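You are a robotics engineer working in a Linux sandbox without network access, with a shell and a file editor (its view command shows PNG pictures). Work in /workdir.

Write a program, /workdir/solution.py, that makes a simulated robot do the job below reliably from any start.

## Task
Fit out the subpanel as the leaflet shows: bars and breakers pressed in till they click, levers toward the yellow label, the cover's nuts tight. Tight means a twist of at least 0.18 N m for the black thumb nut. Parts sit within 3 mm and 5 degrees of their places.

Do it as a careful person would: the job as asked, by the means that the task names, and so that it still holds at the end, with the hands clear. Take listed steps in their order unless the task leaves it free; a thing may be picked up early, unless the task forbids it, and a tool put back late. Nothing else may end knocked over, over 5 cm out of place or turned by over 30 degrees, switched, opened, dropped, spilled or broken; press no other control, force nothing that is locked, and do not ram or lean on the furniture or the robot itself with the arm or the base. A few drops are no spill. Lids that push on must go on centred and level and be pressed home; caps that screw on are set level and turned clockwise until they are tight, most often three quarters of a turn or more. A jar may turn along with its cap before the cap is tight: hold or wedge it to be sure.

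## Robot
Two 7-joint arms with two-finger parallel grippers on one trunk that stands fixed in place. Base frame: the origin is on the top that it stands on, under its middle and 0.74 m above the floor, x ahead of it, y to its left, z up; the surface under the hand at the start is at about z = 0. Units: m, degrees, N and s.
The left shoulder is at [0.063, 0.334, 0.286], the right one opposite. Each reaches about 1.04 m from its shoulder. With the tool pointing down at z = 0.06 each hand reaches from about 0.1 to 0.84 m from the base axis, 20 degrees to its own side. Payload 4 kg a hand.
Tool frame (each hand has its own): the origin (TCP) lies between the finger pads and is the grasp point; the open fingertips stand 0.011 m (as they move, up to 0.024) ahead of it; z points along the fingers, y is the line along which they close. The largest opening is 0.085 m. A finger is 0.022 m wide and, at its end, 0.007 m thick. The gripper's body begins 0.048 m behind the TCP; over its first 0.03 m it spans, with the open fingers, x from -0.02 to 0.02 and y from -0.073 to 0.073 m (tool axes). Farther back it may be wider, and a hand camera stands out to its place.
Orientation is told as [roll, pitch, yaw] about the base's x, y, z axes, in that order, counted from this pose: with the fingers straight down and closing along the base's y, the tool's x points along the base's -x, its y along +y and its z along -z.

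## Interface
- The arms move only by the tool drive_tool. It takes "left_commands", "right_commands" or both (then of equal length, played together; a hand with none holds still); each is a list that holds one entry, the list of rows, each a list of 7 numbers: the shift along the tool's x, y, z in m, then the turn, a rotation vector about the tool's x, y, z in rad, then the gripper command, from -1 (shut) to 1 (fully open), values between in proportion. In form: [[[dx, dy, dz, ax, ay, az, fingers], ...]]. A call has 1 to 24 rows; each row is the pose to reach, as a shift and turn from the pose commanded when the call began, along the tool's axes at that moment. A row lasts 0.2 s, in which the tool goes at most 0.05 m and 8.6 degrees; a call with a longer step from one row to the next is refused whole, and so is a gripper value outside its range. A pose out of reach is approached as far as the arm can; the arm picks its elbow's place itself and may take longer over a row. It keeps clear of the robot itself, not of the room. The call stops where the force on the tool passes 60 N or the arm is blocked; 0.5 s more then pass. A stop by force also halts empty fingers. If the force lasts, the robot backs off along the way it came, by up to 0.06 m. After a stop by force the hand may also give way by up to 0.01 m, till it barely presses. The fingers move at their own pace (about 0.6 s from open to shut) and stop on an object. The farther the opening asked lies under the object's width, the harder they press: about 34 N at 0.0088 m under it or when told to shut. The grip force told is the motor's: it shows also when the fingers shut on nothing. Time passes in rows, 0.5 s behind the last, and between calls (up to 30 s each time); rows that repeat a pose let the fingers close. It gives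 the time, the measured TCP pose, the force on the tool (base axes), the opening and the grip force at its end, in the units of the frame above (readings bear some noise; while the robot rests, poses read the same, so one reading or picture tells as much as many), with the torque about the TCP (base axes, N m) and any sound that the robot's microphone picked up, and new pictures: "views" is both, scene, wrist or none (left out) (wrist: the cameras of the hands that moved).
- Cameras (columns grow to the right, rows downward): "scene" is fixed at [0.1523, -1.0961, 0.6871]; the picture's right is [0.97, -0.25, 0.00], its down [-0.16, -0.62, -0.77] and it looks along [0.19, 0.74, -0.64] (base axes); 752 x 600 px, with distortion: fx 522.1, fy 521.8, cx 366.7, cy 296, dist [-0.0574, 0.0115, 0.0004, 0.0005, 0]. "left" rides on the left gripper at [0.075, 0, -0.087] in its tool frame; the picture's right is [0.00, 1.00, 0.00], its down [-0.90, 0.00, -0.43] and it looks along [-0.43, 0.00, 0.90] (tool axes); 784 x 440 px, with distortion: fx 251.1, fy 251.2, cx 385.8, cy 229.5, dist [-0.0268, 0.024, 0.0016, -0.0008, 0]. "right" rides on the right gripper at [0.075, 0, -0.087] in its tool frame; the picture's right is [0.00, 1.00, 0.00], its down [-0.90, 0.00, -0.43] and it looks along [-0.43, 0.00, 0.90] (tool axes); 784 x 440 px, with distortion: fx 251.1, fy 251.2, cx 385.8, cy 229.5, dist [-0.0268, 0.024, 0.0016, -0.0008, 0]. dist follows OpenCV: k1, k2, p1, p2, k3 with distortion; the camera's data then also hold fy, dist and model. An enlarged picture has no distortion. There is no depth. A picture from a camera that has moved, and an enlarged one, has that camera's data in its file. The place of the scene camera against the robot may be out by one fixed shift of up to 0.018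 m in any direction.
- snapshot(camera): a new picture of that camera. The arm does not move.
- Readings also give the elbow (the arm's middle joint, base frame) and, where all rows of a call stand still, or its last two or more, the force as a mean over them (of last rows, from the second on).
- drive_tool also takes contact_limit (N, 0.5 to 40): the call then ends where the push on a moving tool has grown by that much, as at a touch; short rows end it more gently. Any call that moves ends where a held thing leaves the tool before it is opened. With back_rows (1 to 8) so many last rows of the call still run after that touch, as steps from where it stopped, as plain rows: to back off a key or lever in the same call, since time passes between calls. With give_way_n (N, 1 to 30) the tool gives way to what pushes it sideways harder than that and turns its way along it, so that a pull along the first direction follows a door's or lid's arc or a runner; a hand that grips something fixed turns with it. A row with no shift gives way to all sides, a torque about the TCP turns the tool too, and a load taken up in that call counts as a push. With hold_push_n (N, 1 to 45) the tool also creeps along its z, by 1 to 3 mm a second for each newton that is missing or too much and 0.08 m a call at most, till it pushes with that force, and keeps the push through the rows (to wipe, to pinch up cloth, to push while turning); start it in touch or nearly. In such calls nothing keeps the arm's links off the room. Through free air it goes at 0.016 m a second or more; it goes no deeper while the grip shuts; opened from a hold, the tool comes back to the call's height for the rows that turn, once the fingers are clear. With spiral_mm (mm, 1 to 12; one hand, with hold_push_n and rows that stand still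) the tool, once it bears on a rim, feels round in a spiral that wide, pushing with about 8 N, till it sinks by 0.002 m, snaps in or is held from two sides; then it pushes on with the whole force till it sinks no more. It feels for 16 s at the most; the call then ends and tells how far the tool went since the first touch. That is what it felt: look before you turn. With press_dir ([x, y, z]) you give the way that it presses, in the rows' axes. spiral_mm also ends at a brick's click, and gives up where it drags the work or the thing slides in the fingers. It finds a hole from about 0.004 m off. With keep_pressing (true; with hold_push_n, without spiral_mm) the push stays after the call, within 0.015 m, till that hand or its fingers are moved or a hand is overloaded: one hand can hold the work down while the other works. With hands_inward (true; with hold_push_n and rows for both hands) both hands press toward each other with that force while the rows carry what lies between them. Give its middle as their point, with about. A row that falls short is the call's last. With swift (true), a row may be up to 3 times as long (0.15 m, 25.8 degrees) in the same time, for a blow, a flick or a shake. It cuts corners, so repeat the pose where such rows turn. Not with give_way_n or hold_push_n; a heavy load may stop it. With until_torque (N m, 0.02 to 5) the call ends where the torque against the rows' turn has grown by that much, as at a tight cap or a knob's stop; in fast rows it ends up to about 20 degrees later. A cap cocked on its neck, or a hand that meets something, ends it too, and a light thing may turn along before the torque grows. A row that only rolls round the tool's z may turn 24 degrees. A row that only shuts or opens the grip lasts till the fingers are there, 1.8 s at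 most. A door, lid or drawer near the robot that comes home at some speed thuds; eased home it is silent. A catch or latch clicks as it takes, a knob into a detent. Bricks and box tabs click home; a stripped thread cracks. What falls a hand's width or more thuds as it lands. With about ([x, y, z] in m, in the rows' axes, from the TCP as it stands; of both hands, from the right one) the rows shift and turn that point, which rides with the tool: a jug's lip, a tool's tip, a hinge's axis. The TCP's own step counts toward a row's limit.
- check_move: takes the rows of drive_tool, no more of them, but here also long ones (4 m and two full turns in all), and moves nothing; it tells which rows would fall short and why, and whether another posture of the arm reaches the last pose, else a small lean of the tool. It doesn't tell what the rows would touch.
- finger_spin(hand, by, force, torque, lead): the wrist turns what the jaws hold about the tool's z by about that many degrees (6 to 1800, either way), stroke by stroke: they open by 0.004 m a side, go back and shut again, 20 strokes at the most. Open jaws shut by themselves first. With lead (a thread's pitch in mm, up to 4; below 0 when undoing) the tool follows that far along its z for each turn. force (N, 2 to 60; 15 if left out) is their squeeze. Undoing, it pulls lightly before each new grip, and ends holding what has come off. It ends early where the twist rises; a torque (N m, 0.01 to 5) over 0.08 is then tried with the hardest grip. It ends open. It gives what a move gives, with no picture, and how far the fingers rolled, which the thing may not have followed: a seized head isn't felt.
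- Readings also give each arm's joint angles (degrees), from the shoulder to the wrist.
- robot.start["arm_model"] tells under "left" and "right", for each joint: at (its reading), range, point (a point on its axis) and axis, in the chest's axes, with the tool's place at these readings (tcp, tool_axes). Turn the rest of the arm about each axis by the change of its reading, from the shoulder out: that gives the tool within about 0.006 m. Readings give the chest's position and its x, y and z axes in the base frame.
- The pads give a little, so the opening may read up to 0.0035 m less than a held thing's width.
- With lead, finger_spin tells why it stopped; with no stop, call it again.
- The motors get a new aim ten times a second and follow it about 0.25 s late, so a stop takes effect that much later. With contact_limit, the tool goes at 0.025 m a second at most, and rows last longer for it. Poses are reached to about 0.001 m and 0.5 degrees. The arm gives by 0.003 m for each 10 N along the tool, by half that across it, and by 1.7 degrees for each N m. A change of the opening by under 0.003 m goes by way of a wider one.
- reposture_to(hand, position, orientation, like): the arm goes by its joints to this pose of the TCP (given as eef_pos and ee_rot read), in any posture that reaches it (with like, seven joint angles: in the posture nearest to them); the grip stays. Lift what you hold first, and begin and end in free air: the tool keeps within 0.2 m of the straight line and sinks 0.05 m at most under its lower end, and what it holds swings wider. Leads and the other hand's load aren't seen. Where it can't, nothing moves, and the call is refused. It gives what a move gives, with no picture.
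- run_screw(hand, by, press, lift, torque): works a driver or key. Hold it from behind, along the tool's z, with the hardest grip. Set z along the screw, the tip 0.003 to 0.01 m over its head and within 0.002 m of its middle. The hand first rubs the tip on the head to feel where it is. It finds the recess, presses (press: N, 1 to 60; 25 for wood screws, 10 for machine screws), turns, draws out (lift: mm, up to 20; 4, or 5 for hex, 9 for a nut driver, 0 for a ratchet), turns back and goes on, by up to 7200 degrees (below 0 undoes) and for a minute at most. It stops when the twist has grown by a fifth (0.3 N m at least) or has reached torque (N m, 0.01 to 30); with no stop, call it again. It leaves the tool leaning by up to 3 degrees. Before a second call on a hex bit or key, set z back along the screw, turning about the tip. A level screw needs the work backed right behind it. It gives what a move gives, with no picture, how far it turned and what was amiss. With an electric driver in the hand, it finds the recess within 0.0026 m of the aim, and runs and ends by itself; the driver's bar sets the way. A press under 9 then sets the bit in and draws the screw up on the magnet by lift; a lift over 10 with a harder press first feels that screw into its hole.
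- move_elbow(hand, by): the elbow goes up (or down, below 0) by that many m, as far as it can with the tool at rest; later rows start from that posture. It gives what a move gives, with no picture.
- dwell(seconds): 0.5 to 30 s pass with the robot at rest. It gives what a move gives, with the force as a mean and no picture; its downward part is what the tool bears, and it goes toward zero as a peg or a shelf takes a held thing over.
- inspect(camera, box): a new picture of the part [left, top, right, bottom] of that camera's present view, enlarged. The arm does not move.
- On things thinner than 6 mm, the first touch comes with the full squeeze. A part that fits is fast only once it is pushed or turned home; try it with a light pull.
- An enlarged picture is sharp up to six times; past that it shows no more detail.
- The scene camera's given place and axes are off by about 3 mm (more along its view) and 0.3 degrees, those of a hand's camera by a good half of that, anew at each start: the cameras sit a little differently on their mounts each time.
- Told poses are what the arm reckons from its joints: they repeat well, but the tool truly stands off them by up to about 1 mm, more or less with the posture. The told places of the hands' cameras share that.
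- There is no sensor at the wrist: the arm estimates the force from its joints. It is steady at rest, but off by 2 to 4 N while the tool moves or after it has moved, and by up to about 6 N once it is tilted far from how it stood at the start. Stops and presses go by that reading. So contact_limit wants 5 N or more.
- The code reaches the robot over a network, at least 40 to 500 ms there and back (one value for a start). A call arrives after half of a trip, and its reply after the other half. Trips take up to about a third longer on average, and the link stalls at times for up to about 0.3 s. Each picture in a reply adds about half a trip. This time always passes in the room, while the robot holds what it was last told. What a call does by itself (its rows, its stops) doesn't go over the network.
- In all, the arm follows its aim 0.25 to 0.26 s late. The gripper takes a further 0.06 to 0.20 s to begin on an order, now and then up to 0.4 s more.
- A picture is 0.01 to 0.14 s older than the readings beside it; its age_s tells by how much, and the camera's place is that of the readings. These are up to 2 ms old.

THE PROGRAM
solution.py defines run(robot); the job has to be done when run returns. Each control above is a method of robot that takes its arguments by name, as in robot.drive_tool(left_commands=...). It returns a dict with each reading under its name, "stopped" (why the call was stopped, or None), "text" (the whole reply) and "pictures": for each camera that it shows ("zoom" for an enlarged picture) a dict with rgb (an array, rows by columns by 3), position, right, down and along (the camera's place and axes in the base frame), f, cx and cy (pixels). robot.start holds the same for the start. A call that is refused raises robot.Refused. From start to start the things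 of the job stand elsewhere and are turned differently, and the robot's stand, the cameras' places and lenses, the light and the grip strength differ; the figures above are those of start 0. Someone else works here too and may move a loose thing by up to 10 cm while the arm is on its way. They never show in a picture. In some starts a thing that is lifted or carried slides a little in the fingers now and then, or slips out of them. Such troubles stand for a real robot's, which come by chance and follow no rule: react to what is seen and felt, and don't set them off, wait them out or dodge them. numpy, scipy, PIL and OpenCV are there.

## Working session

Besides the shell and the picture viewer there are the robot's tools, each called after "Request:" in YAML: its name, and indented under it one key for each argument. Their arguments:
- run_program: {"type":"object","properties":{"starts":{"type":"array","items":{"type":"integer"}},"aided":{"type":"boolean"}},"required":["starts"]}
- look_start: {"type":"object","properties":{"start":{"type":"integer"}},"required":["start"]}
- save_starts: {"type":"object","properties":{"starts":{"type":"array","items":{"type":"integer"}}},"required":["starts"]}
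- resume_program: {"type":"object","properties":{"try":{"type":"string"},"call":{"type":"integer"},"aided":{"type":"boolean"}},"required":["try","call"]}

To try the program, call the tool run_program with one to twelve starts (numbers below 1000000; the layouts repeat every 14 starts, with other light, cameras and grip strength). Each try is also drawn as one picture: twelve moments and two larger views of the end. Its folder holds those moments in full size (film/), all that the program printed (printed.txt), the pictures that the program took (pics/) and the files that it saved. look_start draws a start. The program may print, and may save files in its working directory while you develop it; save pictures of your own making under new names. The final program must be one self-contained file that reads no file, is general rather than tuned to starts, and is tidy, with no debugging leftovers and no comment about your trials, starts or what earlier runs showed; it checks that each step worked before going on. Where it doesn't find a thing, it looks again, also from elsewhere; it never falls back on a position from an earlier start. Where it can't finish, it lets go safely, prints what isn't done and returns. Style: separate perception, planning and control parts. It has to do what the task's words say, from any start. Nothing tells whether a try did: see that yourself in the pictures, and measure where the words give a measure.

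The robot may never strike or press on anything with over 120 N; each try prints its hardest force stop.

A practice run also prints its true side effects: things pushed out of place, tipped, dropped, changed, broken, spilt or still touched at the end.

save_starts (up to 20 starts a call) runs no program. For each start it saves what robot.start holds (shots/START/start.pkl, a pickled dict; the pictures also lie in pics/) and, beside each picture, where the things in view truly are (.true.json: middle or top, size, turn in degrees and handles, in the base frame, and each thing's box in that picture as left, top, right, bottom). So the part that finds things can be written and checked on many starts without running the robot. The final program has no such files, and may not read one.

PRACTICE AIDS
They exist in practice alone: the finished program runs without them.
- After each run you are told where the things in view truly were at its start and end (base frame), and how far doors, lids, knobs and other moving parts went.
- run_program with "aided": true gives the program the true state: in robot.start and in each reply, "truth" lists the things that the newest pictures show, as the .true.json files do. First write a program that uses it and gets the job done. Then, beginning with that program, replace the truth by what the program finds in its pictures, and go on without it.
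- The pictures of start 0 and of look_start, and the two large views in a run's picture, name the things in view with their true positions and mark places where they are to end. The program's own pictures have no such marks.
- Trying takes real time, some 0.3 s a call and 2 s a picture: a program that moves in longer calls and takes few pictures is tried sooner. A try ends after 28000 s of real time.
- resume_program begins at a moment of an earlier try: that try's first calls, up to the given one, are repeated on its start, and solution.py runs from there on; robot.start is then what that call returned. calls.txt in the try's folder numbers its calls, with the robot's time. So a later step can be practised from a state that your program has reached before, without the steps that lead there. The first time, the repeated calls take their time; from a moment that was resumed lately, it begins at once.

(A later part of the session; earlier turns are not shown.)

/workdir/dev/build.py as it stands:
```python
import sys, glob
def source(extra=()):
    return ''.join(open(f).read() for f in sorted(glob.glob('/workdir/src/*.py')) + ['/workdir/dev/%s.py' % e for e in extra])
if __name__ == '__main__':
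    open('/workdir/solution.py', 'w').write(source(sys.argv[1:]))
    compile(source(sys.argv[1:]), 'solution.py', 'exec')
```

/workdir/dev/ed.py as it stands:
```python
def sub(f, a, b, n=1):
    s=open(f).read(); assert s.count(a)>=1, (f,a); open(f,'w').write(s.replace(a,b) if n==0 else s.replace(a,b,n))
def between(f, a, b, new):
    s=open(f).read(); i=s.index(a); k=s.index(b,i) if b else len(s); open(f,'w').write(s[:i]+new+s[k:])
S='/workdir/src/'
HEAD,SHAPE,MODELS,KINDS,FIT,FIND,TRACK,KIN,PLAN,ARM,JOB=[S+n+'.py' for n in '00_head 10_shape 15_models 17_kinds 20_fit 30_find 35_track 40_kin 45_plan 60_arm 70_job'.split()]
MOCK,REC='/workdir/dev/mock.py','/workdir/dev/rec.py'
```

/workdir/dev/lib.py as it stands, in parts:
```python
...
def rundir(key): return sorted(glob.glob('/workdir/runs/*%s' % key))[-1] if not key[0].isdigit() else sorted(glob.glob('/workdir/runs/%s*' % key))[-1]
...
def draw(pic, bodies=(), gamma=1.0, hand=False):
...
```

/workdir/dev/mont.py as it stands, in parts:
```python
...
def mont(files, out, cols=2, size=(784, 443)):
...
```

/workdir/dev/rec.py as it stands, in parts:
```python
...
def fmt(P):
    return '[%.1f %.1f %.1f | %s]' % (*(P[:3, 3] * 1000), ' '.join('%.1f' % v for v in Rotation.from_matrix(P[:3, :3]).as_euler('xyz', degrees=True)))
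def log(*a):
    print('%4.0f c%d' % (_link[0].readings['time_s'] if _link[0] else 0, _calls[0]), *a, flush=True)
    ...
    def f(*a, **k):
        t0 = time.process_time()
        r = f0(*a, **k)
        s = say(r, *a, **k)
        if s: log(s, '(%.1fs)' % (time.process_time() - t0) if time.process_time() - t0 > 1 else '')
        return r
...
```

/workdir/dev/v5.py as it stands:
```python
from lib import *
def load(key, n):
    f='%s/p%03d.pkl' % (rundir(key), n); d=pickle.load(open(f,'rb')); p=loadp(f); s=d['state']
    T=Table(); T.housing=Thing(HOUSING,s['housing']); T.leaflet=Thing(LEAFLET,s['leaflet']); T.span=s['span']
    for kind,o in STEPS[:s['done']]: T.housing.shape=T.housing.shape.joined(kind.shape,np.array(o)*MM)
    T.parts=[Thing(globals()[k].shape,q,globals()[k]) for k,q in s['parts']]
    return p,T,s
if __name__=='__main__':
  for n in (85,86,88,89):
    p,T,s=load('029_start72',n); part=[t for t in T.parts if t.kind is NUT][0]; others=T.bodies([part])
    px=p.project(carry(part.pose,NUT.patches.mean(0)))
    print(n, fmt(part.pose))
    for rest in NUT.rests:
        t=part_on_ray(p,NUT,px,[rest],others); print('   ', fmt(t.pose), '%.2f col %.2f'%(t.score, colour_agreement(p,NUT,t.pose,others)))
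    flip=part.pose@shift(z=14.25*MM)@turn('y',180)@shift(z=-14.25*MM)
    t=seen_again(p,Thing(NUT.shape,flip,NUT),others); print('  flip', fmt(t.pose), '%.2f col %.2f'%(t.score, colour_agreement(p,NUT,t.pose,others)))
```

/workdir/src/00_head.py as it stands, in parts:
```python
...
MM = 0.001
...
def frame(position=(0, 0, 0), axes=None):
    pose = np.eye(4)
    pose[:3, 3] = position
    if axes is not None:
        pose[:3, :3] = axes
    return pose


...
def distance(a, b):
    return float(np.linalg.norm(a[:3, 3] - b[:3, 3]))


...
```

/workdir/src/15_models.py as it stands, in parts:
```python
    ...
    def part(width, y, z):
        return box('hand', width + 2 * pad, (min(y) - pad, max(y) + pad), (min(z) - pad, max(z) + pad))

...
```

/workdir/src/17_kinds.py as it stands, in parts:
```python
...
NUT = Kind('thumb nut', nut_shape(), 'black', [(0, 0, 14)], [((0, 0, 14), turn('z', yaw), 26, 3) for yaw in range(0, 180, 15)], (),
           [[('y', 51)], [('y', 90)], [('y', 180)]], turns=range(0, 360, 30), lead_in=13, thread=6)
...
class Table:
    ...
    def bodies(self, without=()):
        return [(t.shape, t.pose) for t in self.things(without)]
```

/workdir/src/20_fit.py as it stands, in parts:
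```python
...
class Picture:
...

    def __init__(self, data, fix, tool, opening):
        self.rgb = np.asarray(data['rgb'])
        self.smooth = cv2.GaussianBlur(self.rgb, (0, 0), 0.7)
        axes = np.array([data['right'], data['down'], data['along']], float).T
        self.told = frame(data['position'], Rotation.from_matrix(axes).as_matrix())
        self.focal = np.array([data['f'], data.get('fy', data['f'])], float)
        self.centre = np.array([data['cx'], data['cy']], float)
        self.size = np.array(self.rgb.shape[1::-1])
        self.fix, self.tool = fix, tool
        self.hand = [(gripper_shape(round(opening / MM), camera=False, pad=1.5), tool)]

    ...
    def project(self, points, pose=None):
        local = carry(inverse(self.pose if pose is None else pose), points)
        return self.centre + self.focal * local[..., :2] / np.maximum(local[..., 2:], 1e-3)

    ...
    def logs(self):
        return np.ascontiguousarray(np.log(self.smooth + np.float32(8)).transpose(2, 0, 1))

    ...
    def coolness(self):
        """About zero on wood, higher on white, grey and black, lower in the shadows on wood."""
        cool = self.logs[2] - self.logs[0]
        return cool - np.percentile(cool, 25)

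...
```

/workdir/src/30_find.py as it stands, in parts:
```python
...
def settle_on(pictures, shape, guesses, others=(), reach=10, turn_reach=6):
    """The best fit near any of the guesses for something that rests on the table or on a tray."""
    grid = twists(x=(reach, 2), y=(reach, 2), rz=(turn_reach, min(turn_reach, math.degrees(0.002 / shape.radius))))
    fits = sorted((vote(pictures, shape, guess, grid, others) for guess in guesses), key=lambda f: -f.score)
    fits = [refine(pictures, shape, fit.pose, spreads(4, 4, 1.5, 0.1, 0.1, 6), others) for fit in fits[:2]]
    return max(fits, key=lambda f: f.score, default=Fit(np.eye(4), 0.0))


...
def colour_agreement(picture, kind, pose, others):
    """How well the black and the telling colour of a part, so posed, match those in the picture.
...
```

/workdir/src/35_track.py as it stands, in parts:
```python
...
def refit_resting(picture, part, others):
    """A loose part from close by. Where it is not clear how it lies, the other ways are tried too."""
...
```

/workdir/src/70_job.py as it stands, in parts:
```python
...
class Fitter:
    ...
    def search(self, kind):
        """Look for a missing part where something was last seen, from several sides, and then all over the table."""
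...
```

```bash
cd /workdir; for k in "   housing p" "   held p" "seat look" "resting p" "closer p" "calib p"; do echo "## $k"; grep -H "$k" runs/030_*/printed.txt | python3 -c "
import sys,re
L=[]
for l in sys.stdin:
    m=re.findall(r'(?:\]|p\d+) (\d\.\d\d)',l)
    if m: L.append((float(m[-1] if 'calib' not in l else m[0]),l.strip().replace('runs/030_start','').replace('/printed.txt','')))
for s,l in sorted(L)[:6]: print(l[:170])
"; done
```

```text
##    housing p
80:1030 c501    housing p83 [-1.0 -1.0 -0.1 | 0.0 -0.0 -0.2] 0.53
82: 836 c431    housing p82 [0.2 0.9 -0.3 | -0.0 0.0 0.4] 0.56
86: 759 c421    housing p80 [0.3 -0.1 -0.0 | 0.0 -0.0 -0.1] 0.59
84: 816 c418    housing p82 [1.3 0.7 -0.1 | -0.0 0.0 0.0] 0.60
80: 756 c368    housing p71 [-0.1 0.1 -0.0 | 0.0 -0.0 -0.0] 0.61
83:1193 c545    housing p85 [0.2 0.8 -0.2 | 0.0 0.0 0.1] 0.61
##    held p
73: 483 c261    held p51 [0.0 -0.7 -0.1 | 0.4 0.0 -0.2] 0.23
86:1012 c539    held p90 [0.9 0.8 0.3 | -0.2 0.1 0.1] 0.54
73: 166 c79    held p17 [-0.1 0.2 0.5 | -0.1 0.9 0.0] 0.64
84: 237 c102    held p25 [1.3 0.3 -0.0 | -0.1 1.4 0.0] 0.67
79: 834 c412    held p76 [-1.3 0.8 0.2 | -0.1 -0.5 0.3] 0.70
79: 842 c417    held p77 [-1.3 0.8 0.4 | -0.2 -0.4 0.2] 0.71
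## seat look
79: 198 c88    seat look p19 0.78
79: 924 c459    seat look p83 0.81
79: 707 c347    seat look p65 0.82
79:1089 c518    seat look p84 0.84
73: 856 c451    seat look p83 0.85
86: 330 c175    seat look p35 0.85
## resting p
84: 753 c388    resting p78 [316.9 60.1 2.7 | -0.0 0.0 9.2] d [-0.6 0.3 0.8 | -0.0 0.0 -5.4] 0.48
82: 809 c414    resting p79 [306.6 542.5 2.6 | 0.0 -0.0 -10.8] d [-0.2 -0.5 0.5 | -0.0 -0.0 -5.4] 0.57
83:1208 c551    resting p86 [340.6 351.3 2.7 | -0.0 0.0 -10.8] d [-1.0 -0.6 0.7 | -0.0 0.0 -5.4] 0.60
86: 788 c434    resting p82 [390.4 412.3 2.8 | 0.0 -0.0 -5.4] d [-0.7 -2.3 0.9 | 0.0 0.0 -0.0] 0.61
80: 985 c477    resting p79 [155.6 -166.1 1.4 | 0.0 0.0 -10.8] d [-0.8 1.4 -0.4 | 0.0 -0.0 -5.4] 0.65
82: 748 c384    resting p74 [356.3 -253.0 2.4 | 0.0 -0.1 2.8] d [-2.6 -0.7 0.7 | 0.0 -0.1 0.2] 0.73
## closer p
86: 147 c69    closer p16 [453.2 -25.4 0.7 | -0.0 -0.0 156.7] d [-13.3 6.4 0.0 | -0.0 0.0 -2.5] 0.04
84: 141 c52    closer p14 [277.6 16.1 3.8 | 0.0 -0.0 0.1] d [-44.3 2.9 -0.1 | 0.0 0.0 -0.4] 0.26
82: 816 c417    closer p80 [306.3 542.4 1.1 | 0.0 -0.0 -11.2] d [-0.2 -0.1 -1.4 | 0.0 -0.0 -5.4] 0.62
82: 608 c306    closer p62 [205.6 315.5 -1.6 | -0.0 0.0 83.6] d [0.9 0.2 -0.7 | -0.0 0.0 0.0] 0.66
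82:1043 c508    closer p86 [40.6 454.1 -2.4 | 0.0 -0.0 -11.2] d [-0.2 -1.8 -2.6 | 0.0 0.0 -5.4] 0.74
82: 646 c327    closer p65 [374.4 427.6 0.8 | -0.0 0.0 151.0] d [0.4 -0.0 -0.4 | -0.0 0.0 1.2] 0.76
## calib p
82: 253 c115 calib p25 [376.8 177.4 -0.5 | -0.0 0.0 -92.1] 0.91 fix [-0.8 -0.5  1.6] [-0.22  0.15  0.13] (2.3s)
80: 471 c228 calib p47 [388.3 -295.2 -0.5 | 0.0 0.0 93.9] 0.92 fix [-1.4  0.3  1.9] [-0.    0.04  0.11] (3.0s)
81: 691 c325 calib p63 [323.5 161.6 -0.5 | 0.0 0.0 -6.2] 0.92 fix [-0.9 -2.9 -3.4] [0.02 0.2  0.3 ] (4.4s)
83: 234 c98 calib p20 [240.8 -28.6 -0.5 | -0.0 -0.0 -86.5] 0.92 fix [ 0.8 -0.6  1. ] [-0.18 -0.25 -0.15] (1.7s)
73:  89 c35 calib p9 [346.3 219.1 -0.5 | -0.0 0.0 89.3] 0.93 fix [ 0.3 -2.8 -2. ] [-0.09  0.15  0.05] (1.3s)
79: 538 c262 calib p50 [392.6 170.2 -0.5 | 0.0 -0.0 -86.7] 0.93 fix [ 1.5 -1.2  0.1] [-0.07  0.07  0.17] (3.8s)
```

```bash
cd /workdir; sed -n '80,150p;262,305p' runs/030_start73/printed.txt | cut -c1-190; sed -n '200,226p' runs/030_start83/printed.txt | cut -c1-190
```

```text
 304 c165    housing p33 [-0.2 -0.1 0.2 | -0.0 -0.0 0.0] 0.90 
 310 c169      drive_tool 8 stopped: stopped in row 12 (left hand): the force on the tool changed by as muc | heard: snap | F [1.8, -0.1, -0.3] z 92.2 w 49.9 
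 310 c169    press True at [-0.5 -0.0 -0.3 | -0.0 0.3 -0.0] 
 313 c172    housing p34 [-0.1 0.2 -0.0 | -0.0 -0.0 0.0] 0.93 
 313 c172    seat look p34 0.97 
 313 c172    in seat p34 [-0.1 0.1 -0.4 | 0.1 -0.0 -0.1] 
 313 c172 == blue breaker ('left', '[333.2 552.1 2.1 | 0.0 0.0 175.6]', 'seat', 'hold 0 cost 26') 
 318 c175    resting p35 [333.5 555.2 2.6 | 0.0 -0.0 175.8] d [0.0 -3.1 0.5 | 0.0 -0.1 0.2] 0.87 
 325 c178    closer p36 [333.4 555.2 3.0 | 0.0 -0.2 175.8] d [0.1 0.0 0.4 | -0.0 -0.1 0.0] 0.94 
 335 c184      drive_tool  stopped: stopped in row 9 (left hand): the held thing left the tool; the comman | heard: None | F [1.6, 1.9, 0.0] z 183.1 w 0.0 
blue breaker: it slipped out of the fingers
 338 c187 find p37  
 345 c190 find p38  
 356 c193 find p39  
 362 c196 find p40 
        blue breaker [349.3 574.4 13.3 | 172.5 90.0 10.4] 0.89 (1.6s)
 362 c196 == blue breaker ('left', '[97.1 516.4 0.3 | 0.0 0.0 68.5]', 'relay [158.0 100.5 0.0 | 0.0 0.0 -90.0]', 'hold 6 cost 56') (1.3s)
 369 c199    resting p41 [96.3 520.5 -1.0 | 0.0 0.0 68.6] d [3.5 2.2 -1.3 | 0.0 0.0 0.1] 0.97 
 376 c202    closer p42 [96.2 520.8 -0.4 | 0.0 0.0 68.6] d [0.2 0.1 0.6 | 0.0 0.0 -0.0] 0.93 
 386 c208    picked w 74.9 (75.0) off [-0.7 0.0 0.5 | 0.0 0.0 0.0] 
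 396 c213    held p43 [0.3 0.5 0.2 | 0.0 -0.0 -0.2] 0.84 
 406 c217      drive_tool 6 stopped: stopped in row 8 (left hand): the force on the tool changed by as much | heard: None | F [-0.2, 0.2, 1.2] z 28.5 w 74.9 
 409 c219 == blue breaker ('left', '[158.0 100.5 0.0 | 0.0 0.0 -90.0]', 'seat', 'hold 0 cost 30') 
 412 c222    resting p44 [157.9 100.6 -1.5 | 0.0 0.1 -89.8] d [-0.1 -0.1 -1.5 | 0.0 0.1 0.2] 0.85 
 419 c225    closer p45 [158.0 100.8 -1.6 | 0.0 0.2 -89.7] d [-0.1 0.1 -0.1 | 0.0 0.1 0.1] 0.97 
 429 c231    picked w 49.9 (49.8) off [-0.2 0.0 0.5 | 0.0 0.0 0.0] 
 433 c234    held p46 [0.4 0.2 0.3 | -0.1 -0.3 -0.1] 0.89 
 433 c234    housing p46 [0.5 0.1 -0.2 | -0.0 -0.0 -0.0] 0.92 
 442 c239    held p47 [0.2 0.2 0.3 | -0.0 0.1 -0.1] 0.90 
 442 c239    housing p47 [-0.2 -0.3 0.2 | 0.0 0.0 0.1] 0.90 
 447 c242      drive_tool 8 stopped: stopped in row 12 (left hand): the force on the tool changed by as muc | heard: snap | F [2.0, 0.8, -0.5] z 92.7 w 49.9 
 447 c242    press True at [-0.5 0.3 -0.2 | 0.2 0.2 0.1] 
 450 c245    housing p48 [-0.1 -0.2 -0.2 | 0.0 -0.0 -0.0] 0.93 
 450 c245    seat look p48 0.89 
 450 c245    in seat p48 [0.1 0.0 -0.4 | 0.1 -0.2 -0.0] 
 450 c245 == red breaker ('left', '[238.7 465.9 1.2 | -0.0 0.0 37.5]', 'relay [158.0 100.5 0.0 | 0.0 0.0 -90.0]', 'hold 6 cost 49') (2.0s)
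 458 c248    resting p49 [239.4 469.2 2.6 | -0.0 0.1 37.4] d [2.5 2.2 1.4 | -0.0 0.0 -0.1] 0.95 
 464 c251    closer p50 [239.2 469.3 2.9 | -0.0 0.2 37.2] d [-0.1 0.2 0.4 | -0.0 0.1 -0.3] 0.93 
 475 c257    picked w 49.9 (49.8) off [-0.6 0.0 0.1 | 0.0 0.0 0.0] 
 483 c260      drive_tool  stopped: stopped in row 1 (left hand): the held thing left the tool; the comman | heard: thud | F [1.3, 1.8, 0.3] z 193.7 w 0.0 
 483 c261    held p51 [0.0 -0.7 -0.1 | 0.4 0.0 -0.2] 0.23 
red breaker: it slipped out of the fingers
 499 c269 find p52  
 506 c272 find p53  
 517 c275 find p54 
        red breaker [157.4 83.2 13.7 | -168.7 90.0 103.5] 0.87 (1.5s)
 517 c275 == red breaker ('left', '[157.4 83.2 13.7 | -168.7 90.0 103.5]', 'relay [203.0 -16.5 0.0 | 0.0 0.0 180.0]', 'hold 15 cost 63') (2.2s)
 527 c278    resting p55 [156.4 85.1 9.6 | 173.5 90.0 85.8] d [4.1 -0.9 -1.9 | -0.1 -0.0 0.0] 0.94 
 533 c281    closer p56 [156.4 84.7 10.4 | 15.4 89.9 -72.5] d [-0.8 -0.0 0.5 | 0.1 -0.1 0.0] 0.91 
 544 c287    picked w 75.2 (75.0) off [-0.1 0.0 -0.3 | 0.0 0.0 0.0] 
 554 c291    held p57 [0.5 0.0 0.3 | -0.1 -0.5 -0.2] 0.96 
 564 c295      drive_tool 6 stopped: stopped in row 9 (left hand): the force on the tool changed by as much | heard: None | F [2.7, 2.7, 1.9] z 29.6 w 75.2 
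 568 c297 == red breaker ('left', '[203.0 -16.5 0.0 | 0.0 0.0 180.0]', 'seat', 'hold 0 cost 18') 
 571 c300    resting p58 [205.1 -16.9 -1.4 | 0.0 0.0 -180.0] d [-2.1 0.4 -1.4 | 0.0 0.0 0.0] 0.83 
 578 c303    closer p59 [205.1 -16.8 -1.1 | 0.0 0.1 -180.0] d [-0.0 -0.1 0.3 | 0.0 0.1 -0.0] 0.94 
 588 c309    picked w 49.9 (49.8) off [-0.0 0.0 0.7 | 0.0 0.0 0.0] 
 592 c312    held p60 [0.1 0.4 -0.0 | 0.2 -0.5 0.1] 0.93 
 592 c312    housing p60 [0.3 0.6 -0.0 | 0.0 0.0 -0.0] 0.91 
 601 c317    held p61 [-0.1 0.4 0.0 | 0.1 -0.2 0.2] 0.91 
 601 c317    housing p61 [-0.2 -0.3 0.2 | 0.0 -0.0 0.1] 0.89 
 607 c321      drive_tool 8 stopped: stopped in row 11 (left hand): the force on the tool changed by as muc | heard: snap | F [0.5, 1.9, -3.0] z 92.4 w 49.9 
 607 c321    press True at [-0.6 0.0 -0.4 | -0.1 0.1 -0.1] 
 610 c324    housing p62 [-0.0 -0.1 0.3 | 0.0 -0.0 -0.0] 0.93 
 610 c324    seat look p62 0.97 
 610 c324    in seat p62 [0.0 0.0 -0.4 | 0.1 -0.1 -0.2] 
solution.py:2097: UserWarning: Gimbal lock detected. Setting third angle to zero since it is not possible to uniquely determine all angles.
  s = say(r, *a, **k)
 610 c324 == blue breaker ('left', '[349.3 574.4 13.3 | 172.5 90.0 10.4]', 'relay [366.1 -9.2 12.2 | 150.0 90.0 0.0]', 'hold 20 cost 95') (15.3s)
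 631 c327    resting p63 [349.7 574.4 14.4 | 167.6 90.0 5.7] d [-1.1 0.1 -0.4 | -0.2 0.0 0.0] 0.81 
 637 c330    closer p64 [349.2 574.2 14.1 | 56.7 90.0 -105.2] d [0.2 0.1 0.6 | -0.0 -0.0 0.0] 0.79 
 648 c336    picked w 74.9 (75.0) off [-0.1 0.0 0.6 | 0.0 0.0 0.0] 
1185 c627      finger_spin  stopped: the twist at the wrist rose to the torque asked for | heard: None | F [-0.5, 0.1, 0.6] z 110.3 w 40.0 1.0
1187 c629    housing p102 [-0.2 -0.3 -0.0 | 0.0 0.0 0.0] 0.71 
1187 c629    seat look p102 0.93 
1187 c629    in seat p102 [0.3 0.4 -0.6 | -0.0 0.0 0.0] 
1187 c629 == thumb nut ('left', '[154.7 409.2 1.4 | 0.0 0.0 14.6]', 'relay [365.0 -25.5 0.0 | 0.0 0.0 0.0]', 'hold 6 cost 33') (14.2s)
1204 c632    resting p103 [154.9 413.6 0.8 | -0.0 0.0 9.2] d [1.3 4.2 -0.6 | -0.0 0.0 -5.4] 0.85 
1212 c635    closer p104 [153.6 413.2 -1.0 | 0.0 0.0 8.8] d [-1.3 -0.1 -1.9 | 0.0 -0.0 -5.4] 0.85 
1220 c639    picked w 25.9 (26.0) off [-0.4 0.0 -0.2 | 0.0 0.0 0.0] 
1224 c642    held p105 [0.7 -0.2 -0.0 | 0.0 -0.5 -0.0] 0.87 
1229 c644      drive_tool 7 stopped: stopped in row 16 (left hand): the held thing left the tool; the comma | heard: thud | F [0.9, 2.2, 1.3] z 96.6 w 0.0 
thumb nut: it slipped out of the fingers
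1234 c648 find p106  
1241 c651 find p107  
1252 c654 find p108  
1258 c657 find p109  
1264 c660 find p110  
1272 c663 find p111 
        thumb nut [398.9 -0.9 22.5 | 180.0 0.0 -165.4] 0.76 
1272 c663 == thumb nut ('left', '[398.9 -0.9 22.5 | 180.0 0.0 -165.4]', 'relay [356.0 -25.5 21.0 | 180.0 0.0 180.0]', 'hold 34 cost 174') (12.9s)
1289 c666    resting p112 [399.8 0.6 21.8 | 180.0 -0.0 -170.8] d [-1.3 1.2 0.8 | 0.0 0.0 5.4] 0.86 
1296 c669    closer p113 [400.6 1.9 19.9 | 180.0 -0.0 -171.2] d [-1.1 1.1 1.8 | -0.0 0.0 5.4] 0.82 
1306 c675    picked w 25.9 (26.0) off [0.0 -0.0 -0.5 | 0.0 0.0 0.0] 
1308 c678    held p114 [-3.3 -0.4 2.6 | 0.1 7.4 0.0] 0.79 
1318 c682      drive_tool 6 stopped: stopped in row 9 (left hand): the force on the tool changed by as much | heard: None | F [1.3, 0.4, -0.4] z 25.8 w 25.9 
1322 c684 == thumb nut ('left', '[356.0 -25.5 21.0 | 180.0 0.0 180.0]', 'relay [345.5 -25.5 13.1 | -0.0 90.0 0.0]', 'hold 34 cost 123') (19.5s)
1350 c688    resting p115 [355.7 -26.8 20.9 | -180.0 -0.0 174.6] d [0.3 -1.3 0.1 | 0.0 0.0 5.4] 0.94 
1357 c691    closer p116 [355.4 -26.6 21.7 | 180.0 -0.0 174.2] d [0.3 0.2 -0.8 | -0.0 -0.0 5.4] 0.86 
1367 c697    picked w 25.6 (26.0) off [0.1 0.0 -0.6 | 0.0 0.0 0.0] 
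1376 c701    held p117 [0.7 0.4 2.5 | -0.0 -5.8 0.2] 0.83 
1386 c705      drive_tool 6 stopped: stopped in row 9 (left hand): the force on the tool changed by as much | heard: None | F [1.3, -1.1, -0.2] z 34.4 w 25.6 
1390 c707 == thumb nut ('left', '[345.5 -25.5 13.1 | -0.0 90.0 0.0]', 'relay [356.0 -25.5 0.0 | 0.0 0.0 30.0]', 'hold 12 cost 49') (7.3s)
1406 c711    resting p118 [371.9 -22.8 15.4 | 180.0 90.0 -0.1] d [-2.4 2.7 26.4 | -179.9 -0.0 -0.0] 0.94 
1406 c712    resting p119 [371.9 -22.8 15.8 | 90.1 77.0 -90.0] d [-0.3 0.1 -0.1 | 0.1 -0.0 0.0] 0.94 
thumb nut: it lies otherwise than it seemed
1406 c712 == thumb nut ('left', '[371.9 -22.8 15.8 | 90.1 77.0 -90.0]', 'relay [365.0 -25.5 0.0 | 0.0 0.0 -150.0]', 'hold 9 cost 47') (8.6s)
1424 c716    resting p120 [341.2 -22.5 14.4 | -0.1 90.0 -0.1] d [1.3 -0.5 30.7 | 179.9 -0.0 -13.0] 0.88 
1424 c717    resting p121 [341.7 -22.3 13.9 | 89.8 89.0 88.8] d [0.5 0.3 0.5 | 0.9 -0.0 -0.0] 0.85 
thumb nut: it lies otherwise than it seemed
1424 c717 == thumb nut ('left', '[341.7 -22.3 13.9 | 89.8 89.0 88.8]', 'relay [356.0 -25.5 0.0 | 0.0 0.0 30.0]', 'hold 13 cost 49') (8.0s)
1441 c721    resting p122 [344.3 -22.9 13.0 | 90.0 89.0 89.2] d [0.8 -0.6 2.6 | -0.2 0.0 -0.0] 0.93 
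1448 c724    closer p123 [343.4 -23.1 11.7 | 89.6 89.0 90.0] d [1.3 -0.3 -0.9 | -1.1 0.0 -0.0] 0.88 
1458 c730    picked w 26.9 (26.0) off [0.1 0.0 -0.5 | 0.0 0.0 0.0] 
1466 c734    held p124 [-0.1 -0.0 0.0 | 0.0 0.0 0.0] 0.87 
1476 c738      drive_tool 6 stopped: stopped in row 10 (left hand): the force on the tool changed by as muc | heard: None | F [2.1, -0.5, -1.1] z 27.1 w 25.6 
 949 c442    held p82 [0.3 0.6 0.0 | -0.1 0.1 0.0] 0.88 
 949 c442    housing p82 [-0.1 -0.4 -0.3 | -0.0 0.0 -0.1] 0.67 
 956 c446      drive_tool 8 stopped: stopped in row 9 (left hand): the force on the tool changed by as much | heard: None | F [1.1, 1.8, -1.2] z 114.6 w 26.9 
 958 c447      drive_tool 16 stopped: stopped in row 6 (left hand): the force on the tool changed by as much | heard: None | F [0.8, 1.3, -2.7] z 113.9 w 26.9 
 958 c447    press True at [-0.3 -0.4 4.9 | -0.2 0.1 -0.0] 
 961 c449 strokes ('right', 0, -345, 180, 71) 
 981 c456    housing p83 [-0.3 0.4 0.3 | -0.0 0.1 0.0] 0.78 
 981 c456    seat look p83 0.93 
 981 c456    in seat p83 [-0.6 -0.1 5.2 | 0.0 -0.0 0.0] 
 993 c463    stroke False 1 [159.0 100.0 114.6 | -179.8 -0.1 -71.9] F[ 0.8 -5.2  1.4] T[-0.12 -0.14  0.12] w26.9 g24 
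1002 c466    stroke False 1 [159.0 99.8 114.1 | -179.9 0.2 -72.0] F[ 1.9 -3.7  1.5] T[-0.22  0.03  0.09] w26.9 g23 
1011 c469    stroke False 1 [159.1 99.8 113.3 | -179.8 0.1 -71.6] F[ 4.2 -4.5  2.7] T[-0.08  0.04 -0.02] w26.9 g22 
1019 c472    stroke False 1 [159.0 99.6 112.9 | -179.9 0.2 -71.7] F[ 4.  -5.4  2.7] T[ 0.1   0.04 -0.06] w26.9 g22 
1028 c475    stroke False 1 [159.2 99.4 112.5 | -179.9 0.2 -71.6] F[ 3.4 -3.5  2.1] T[-0.19 -0.02  0.08] w26.9 g22 
1036 c478    stroke False 1 [159.3 99.6 111.5 | -179.9 0.0 -71.8] F[ 4.1 -3.4  0.5] T[-0.13  0.1   0.07] w26.9 g23 
1044 c481    stroke False 1 [159.2 99.6 111.3 | -179.9 -0.0 -71.5] F[ 3.5 -5.   1. ] T[ 0.24 -0.02  0.01] w26.9 g22 
1053 c484    stroke False 1 [159.0 99.9 110.7 | 180.0 0.2 -71.6] F[ 3.4 -1.7  1.6] T[-0.08 -0.02 -0.03] w26.9 g22 
1063 c490    stroke False 4 [159.1 100.0 110.0 | -179.8 0.1 -71.8] F[ 3.6 -4.2  2.5] T[-0.04  0.01 -0.03] w26.9 g22 
1074 c496    stroke False 4 [159.0 100.1 109.8 | -179.9 -0.1 -71.8] F[ 2.2 -3.2  1.2] T[ 0.   -0.04  0.01] w26.9 g22 
1084 c502    stroke False 4 [159.1 99.7 109.3 | -179.9 0.2 -71.7] F[ 2.5 -5.1  2.6] T[-0.05 -0.22 -0.07] w26.9 g22 
1094 c508    stroke False 4 [158.9 100.4 108.8 | -179.9 0.2 -71.3] F[ 3.8 -4.1  0.8] T[ 0.23 -0.11  0.04] w26.9 g23 
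1105 c514    stroke True 4 [158.0 102.1 110.1 | -179.8 0.5 -71.5] F[ 3.5 -0.6  4.1] T[ 0.07 -0.13  0.22] w26.9 g23 
1115 c520    stroke True 4 [158.0 102.0 110.1 | -179.8 0.3 -71.3] F[3.2 0.1 1.8] T[ 0.04 -0.16  0.08] w26.9 g22 
thumb nut: it is not tight yet
1136 c523 strokes ('right', 0, -345, 180, 55) 
1142 c525    housing p84 [-0.3 -0.3 0.6 | 0.0 0.1 -0.0] 0.79 
1142 c525    seat look p84 0.93 
```

```bash
cd /workdir/dev; cat mont.py; cat > v10.py <<'E'
from v5 import *
ims=[]
for key,n in (('030_start84',78),('030_start82',79),('030_start83',86),('030_start86',82)):
    p,T,s=load(key,n); part=min([t for t in T.parts if t.kind is NUT],key=lambda t:np.linalg.norm(p.project(t.middle)-p.size/2)); others=T.bodies([part])
    r=refit_resting(p,part,others); f=settle_on([p],NUT.shape,[part.pose],others)
    print(key,n,fmt(r.pose),'%.2f edge %.2f colour %.2f'%(r.score,f.score,colour_agreement(p,NUT,r.pose,others)))
    ims.append(draw(p,[(r.shape,r.pose)]))
cv2.imwrite('/tmp/v10.png',np.vstack([np.hstack(ims[:2]),np.hstack(ims[2:])]))
E
OMP_NUM_THREADS=1 python3 -W ignore v10.py
```

```text
import sys, cv2, numpy as np
def mont(files, out, cols=2, size=(784, 443)):
    ims = []
    for f in files:
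        im = cv2.imread(f) if isinstance(f, str) else f
        s = min(size[0] / im.shape[1], size[1] / im.shape[0])
        im = cv2.resize(im, None, fx=s, fy=s, interpolation=cv2.INTER_AREA) if abs(s - 1) > 0.01 else im[:size[1], :size[0]]
        c = np.zeros((size[1], size[0], 3), np.uint8); c[:im.shape[0], :im.shape[1]] = im[:size[1], :size[0]]
        if isinstance(f, str): cv2.putText(c, f.split('/')[-1][:-4], (3, 14), 0, 0.5, (255, 0, 255), 1)
        ims.append(c)
    while len(ims) % cols: ims.append(np.zeros_like(ims[0]))
    cv2.imwrite(out, np.vstack([np.hstack(ims[i:i + cols]) for i in range(0, len(ims), cols)]))
if __name__ == '__main__':
    cols = int(sys.argv[2]); w = 1568 // cols
    mont(sys.argv[3:], sys.argv[1], cols, (min(w, 784), min(w, 784) * 443 // 784))
030_start84 78 [316.9 60.1 2.6 | -0.00 -0.00 14.60] 0.49 edge 0.93 colour 0.15
030_start82 79 [306.6 542.5 2.5 | -0.00 -0.00 14.60] 0.65 edge 0.93 colour 0.33
030_start83 86 [340.6 351.3 2.7 | -0.00 0.00 -10.79] 0.60 edge 0.93 colour 0.26
030_start86 82 [390.4 412.3 2.7 | 0.00 -0.00 -10.79] 0.57 edge 0.93 colour 0.23
```

View /tmp/v10.png

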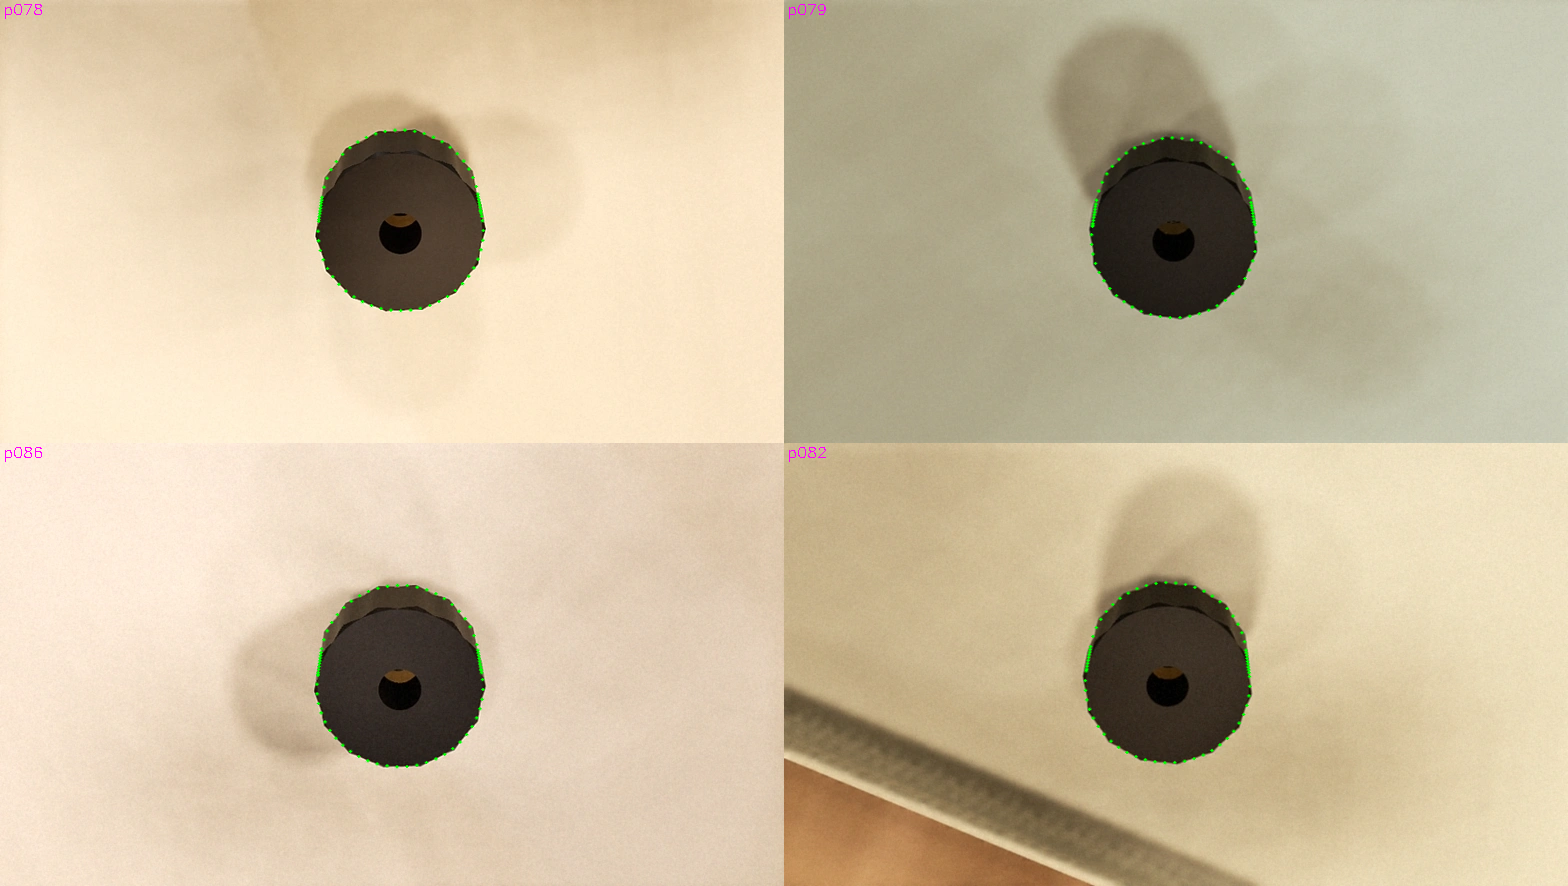

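```bash
cd /workdir/dev; cat > v11.py <<'E'
from lib import *
for d in sorted(glob.glob('/workdir/runs/030_*')+glob.glob('/workdir/runs/029_*')+glob.glob('/workdir/runs/024_*')):
    r={'left':[], 'right':[]}
    for f in sorted(glob.glob(d+'/p*.pkl')):
        x=pickle.load(open(f,'rb')); im=cv2.imdecode(x['jpg'],1)[::4,::4].astype(np.float32)
        r[x['side']].append((np.percentile(np.log(im[...,0]+8)-np.log(im[...,2]+8),25), np.percentile(im.max(2),80)))
    print(d[-11:], *['%s first %s all %s br %s |'%(s[0], np.round([v[0] for v in r[s][:3]],2), np.round(np.percentile([v[0] for v in r[s]],[0,25,75,100]),2), np.round(np.percentile([v[1] for v in r[s]],[0,50,100]))) for s in r], flush=True)
E
OMP_NUM_THREADS=1 python3 -W ignore v11.py
```

```text
024_start56 l first [-0.59 -0.71 -0.78] all [-0.78 -0.75 -0.65 -0.59] br [147. 194. 215.] | r first [-0.73 -0.66 -0.66] all [-0.85 -0.72 -0.53 -0.27] br [ 95. 194. 221.] |
024_start58 l first [-0.68 -0.66 -0.63] all [-0.97 -0.69 -0.58 -0.31] br [125. 202. 236.] | r first [-0.75 -0.76 -0.79] all [-0.87 -0.83 -0.75 -0.62] br [137. 214. 240.] |
024_start59 l first [-0.69 -0.65 -0.58] all [-0.96 -0.71 -0.51 -0.26] br [149. 229. 255.] | r first [-0.68 -0.65 -0.69] all [-0.69 -0.68 -0.66 -0.65] br [141. 236. 255.] |
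024_start60 l first [-0.57 -0.63 -0.7 ] all [-0.99 -0.81 -0.61 -0.42] br [137. 230. 255.] | r first [-0.68 -0.63 -0.58] all [-0.83 -0.68 -0.53 -0.34] br [119. 215. 244.] |
024_start62 l first [-0.68 -0.67 -0.64] all [-0.85 -0.69 -0.53 -0.34] br [116. 220. 251.] | r first [-0.7  -0.71 -0.74] all [-0.83 -0.79 -0.75 -0.65] br [131. 231. 255.] |
024_start63 l first [-0.73 -0.74 -0.67] all [-1.03 -0.78 -0.65 -0.38] br [120. 206. 240.] | r first [-0.71 -0.7  -0.74] all [-0.8  -0.77 -0.71 -0.7 ] br [154. 250. 254.] |
024_start68 l first [-0.68 -0.67 -0.63] all [-0.93 -0.72 -0.48 -0.31] br [104. 206. 238.] | r first [-0.7  -0.68 -0.7 ] all [-0.8  -0.75 -0.64 -0.56] br [136. 230. 253.] |
029_start71 l first [-0.69 -0.7  -0.67] all [-0.94 -0.72 -0.63 -0.34] br [100. 199. 226.] | r first [-0.71 -0.7  -0.72] all [-0.81 -0.72 -0.65 -0.45] br [122. 217. 245.] |
029_start72 l first [-0.7  -0.7  -0.62] all [-1.1  -0.69 -0.59 -0.3 ] br [133. 216. 251.] | r first [-0.62 -0.6  -0.61] all [-0.69 -0.62 -0.58 -0.48] br [137. 212. 237.] |
029_start74 l first [-0.55 -0.64 -0.7 ] all [-0.76 -0.67 -0.55 -0.27] br [118. 216. 245.] | r first [-0.67 -0.59 -0.56] all [-0.73 -0.66 -0.52 -0.32] br [112. 215. 246.] |
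029_start75 l first [-0.59 -0.57 -0.49] all [-0.8  -0.61 -0.38 -0.26] br [136. 224. 255.] | r first [-0.53 -0.51 -0.58] all [-0.58 -0.55 -0.52 -0.51] br [117. 216. 247.] |
029_start76 l first [-0.74 -0.71 -0.68] all [-0.88 -0.73 -0.52 -0.37] br [104. 193. 224.] | r first [-0.7  -0.69 -0.72] all [-0.79 -0.74 -0.69 -0.64] br [117. 200. 213.] |
029_start77 l first [-0.56 -0.58 -0.53] all [-0.78 -0.63 -0.46 -0.25] br [116. 211. 254.] | r first [-0.58 -0.58 -0.61] all [-0.61 -0.6  -0.58 -0.58] br [100. 212. 214.] |
029_start78 l first [-0.63 -0.62 -0.59] all [-1.02 -0.7  -0.56 -0.28] br [132. 223. 255.] | r first [-0.59 -0.56 -0.57] all [-0.92 -0.6  -0.56 -0.52] br [143. 228. 244.] |
030_start73 l first [-0.64 -0.61 -0.56] all [-0.86 -0.7  -0.52 -0.26] br [127. 215. 249.] | r first [-0.63 -0.61 -0.67] all [-0.67 -0.65 -0.62 -0.61] br [127. 220. 246.] |
030_start79 l first [-0.61 -0.61 -0.57] all [-0.85 -0.7  -0.47 -0.33] br [144. 226. 254.] | r first [-0.73 -0.71 -0.73] all [-0.86 -0.8  -0.69 -0.46] br [129. 226. 253.] |
030_start80 l first [-0.54 -0.63 -0.7 ] all [-0.8  -0.68 -0.58 -0.41] br [161. 221. 248.] | r first [-0.73 -0.66 -0.67] all [-0.89 -0.73 -0.57 -0.41] br [135. 208. 240.] |
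030_start81 l first [-0.56 -0.54 -0.5 ] all [-0.92 -0.61 -0.47 -0.22] br [132. 230. 255.] | r first [-0.47 -0.49 -0.54] all [-0.76 -0.52 -0.49 -0.47] br [140. 212. 227.] |
030_start82 l first [-0.6  -0.59 -0.55] all [-0.81 -0.62 -0.32 -0.22] br [105. 200. 228.] | r first [-0.66 -0.69 -0.73] all [-0.85 -0.77 -0.67 -0.44] br [123. 203. 223.] |
030_start83 l first [-0.59 -0.66 -0.56] all [-0.8  -0.65 -0.48 -0.22] br [139. 220. 252.] | r first [-0.54 -0.54 -0.53] all [-0.69 -0.64 -0.5  -0.37] br [175. 219. 247.] |
030_start84 l first [-0.59 -0.67 -0.71] all [-0.72 -0.7  -0.65 -0.59] br [202. 239. 254.] | r first [-0.71 -0.62 -0.63] all [-0.92 -0.73 -0.57 -0.28] br [143. 236. 255.] |
030_start86 l first [-0.72 -0.71 -0.65] all [-0.82 -0.72 -0.62 -0.34] br [126. 213. 236.] | r first [-0.64 -0.65 -0.68] all [-0.9  -0.69 -0.64 -0.53] br [132. 201. 242.] |
```

```bash
cd /workdir/dev; cat > v12.py <<'E'
from v5 import *
import re
res={}
for d in sorted(glob.glob('/workdir/runs/030_*')+glob.glob('/workdir/runs/029_*')):
    key=d.split('/')[-1]; cur=None
    for l in open(d+'/printed.txt'):
        m=re.search(r'== (\w+ \w+|grommet|cover)',l)
        if '== ' in l: cur=m and m.group(1)
        m=re.search(r'(?:resting|closer) p(\d+) \[(\S+) (\S+) (\S+) \| (\S+) (\S+) (\S+)\].* (\d\.\d\d)',l)
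        if m and cur and cur!='cover' and float(m.group(8))>0.4:
            p,T,s=load(key,int(m.group(1))); v=np.array(m.groups()[1:7],float)
            pose=frame(v[:3]*MM,Rotation.from_euler('xyz',v[3:],degrees=True).as_matrix())
            part=min([t for t in T.parts if t.kind.name==cur],key=lambda t:distance(t.pose,pose))
            res.setdefault(cur,[]).append((round(colour_agreement(p,part.kind,pose,T.bodies([part])),2),key[-2:],m.group(1)))
for k,v in res.items(): print(k,len(v),'median',np.median([a[0] for a in v]),sorted(v)[:7])
E
OMP_NUM_THREADS=1 python3 -W ignore v12.py
python3 - <<'E'
from ed import *
sub(FIT, '''        """About zero on wood, higher on white, grey and black, lower in the shadows on wood."""
        cool = self.logs[2] - self.logs[0]
        return cool - np.percentile(cool, 25)''', '''        """About zero on wood, higher on white, grey and black, lower in the shadows on wood."""
        cool = self.logs[2] - self.logs[0]
        return cool - min(np.percentile(cool, 25), self.PALEST_WOOD)''')
sub(FIT, '''    def __init__(self, data, fix, tool, opening):''', '''    PALEST_WOOD = -0.5

    def __init__(self, data, fix, tool, opening):''')
E
OMP_NUM_THREADS=1 python3 -W ignore v12.py
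```

```text
green bar 40 median 0.97 [(0.62, '82', '14'), (0.86, '82', '11'), (0.9, '83', '11'), (0.91, '76', '14'), (0.92, '82', '10'), (0.95, '78', '11'), (0.95, '82', '13')]
white bar 33 median 0.98 [(0.81, '79', '16'), (0.85, '74', '19'), (0.86, '74', '18'), (0.91, '72', '16'), (0.93, '73', '16'), (0.93, '77', '19'), (0.93, '78', '16')]
green breaker 38 median 0.88 [(0.76, '80', '20'), (0.79, '72', '24'), (0.79, '83', '27'), (0.8, '77', '27'), (0.8, '86', '27'), (0.83, '75', '20'), (0.83, '78', '21')]
red breaker 68 median 0.94 [(0.72, '78', '43'), (0.73, '76', '43'), (0.73, '80', '25'), (0.74, '75', '40'), (0.75, '78', '25'), (0.77, '74', '31'), (0.77, '84', '33')]
yellow breaker 62 median 0.93 [(0.7, '84', '58'), (0.72, '83', '59'), (0.77, '77', '36'), (0.79, '83', '60'), (0.8, '79', '33'), (0.84, '74', '60'), (0.85, '71', '30')]
blue breaker 78 median 0.89 [(0.58, '75', '48'), (0.64, '79', '51'), (0.64, '84', '43'), (0.7, '73', '44'), (0.7, '73', '69'), (0.7, '82', '41'), (0.71, '78', '35')]
grommet 82 median 0.97 [(0.83, '79', '67'), (0.87, '79', '66'), (0.9, '84', '64'), (0.91, '78', '72'), (0.92, '84', '63'), (0.93, '81', '59'), (0.93, '81', '65')]
thumb nut 93 median 0.95 [(0.1, '72', '86'), (0.1, '84', '78'), (0.13, '72', '88'), (0.22, '72', '85'), (0.22, '86', '82'), (0.24, '72', '89'), (0.26, '83', '86')]
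green bar 40 median 0.97 [(0.62, '82', '14'), (0.86, '82', '11'), (0.9, '83', '11'), (0.91, '76', '14'), (0.92, '82', '10'), (0.95, '78', '11'), (0.95, '82', '13')]
white bar 33 median 0.98 [(0.81, '79', '16'), (0.85, '74', '19'), (0.86, '74', '18'), (0.91, '72', '16'), (0.93, '73', '16'), (0.93, '77', '19'), (0.93, '78', '16')]
green breaker 38 median 0.94 [(0.79, '72', '24'), (0.79, '83', '27'), (0.8, '77', '27'), (0.8, '86', '27'), (0.83, '79', '24'), (0.84, '84', '28'), (0.85, '77', '26')]
red breaker 68 median 0.94 [(0.72, '78', '43'), (0.75, '78', '25'), (0.77, '84', '33'), (0.78, '73', '58'), (0.78, '78', '26'), (0.8, '77', '46'), (0.82, '80', '25')]
yellow breaker 62 median 0.93 [(0.71, '84', '58'), (0.72, '83', '59'), (0.79, '83', '60'), (0.8, '79', '33'), (0.84, '74', '60'), (0.85, '71', '30'), (0.86, '73', '74')]
blue breaker 78 median 0.93 [(0.58, '75', '48'), (0.64, '79', '51'), (0.66, '84', '43'), (0.7, '73', '44'), (0.7, '73', '69'), (0.71, '78', '62'), (0.71, '78', '63')]
grommet 82 median 0.97 [(0.83, '79', '67'), (0.87, '79', '66'), (0.9, '84', '64'), (0.91, '78', '72'), (0.92, '84', '63'), (0.93, '81', '59'), (0.93, '81', '65')]
thumb nut 93 median 0.96 [(0.1, '72', '86'), (0.13, '72', '88'), (0.22, '72', '85'), (0.24, '72', '89'), (0.42, '80', '79'), (0.82, '81', '89'), (0.83, '86', '83')]
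```

```bash
cd /workdir/dev; cat > v10.py <<'E'
from v5 import *
import re
def logged(key,n):
    for l in open(rundir(key)+'/printed.txt'):
        m=re.search(r'(?:resting|closer) p%d \[(\S+) (\S+) (\S+) \| (\S+) (\S+) (\S+)\]'%n,l)
        if m:
            v=np.array(m.groups(),float); return frame(v[:3]*MM,Rotation.from_euler('xyz',v[3:],degrees=True).as_matrix())
if __name__=='__main__':
  ims=[]
  for key,n in (('030_start80',79),*(('030_start73',n) for n in (117,118,119,120,121,122,123,124))):
    p,T,s=load(key,n); pose=logged(key,n)
    if pose is None: pose=p.tool@s['hold'][0]
    ims.append(draw(p,[(NUT.shape,pose)]))
  mont(ims,'/tmp/v10.png',3,(522,295))
E
OMP_NUM_THREADS=1 python3 -W ignore v10.py
```

```text
(no output)
```

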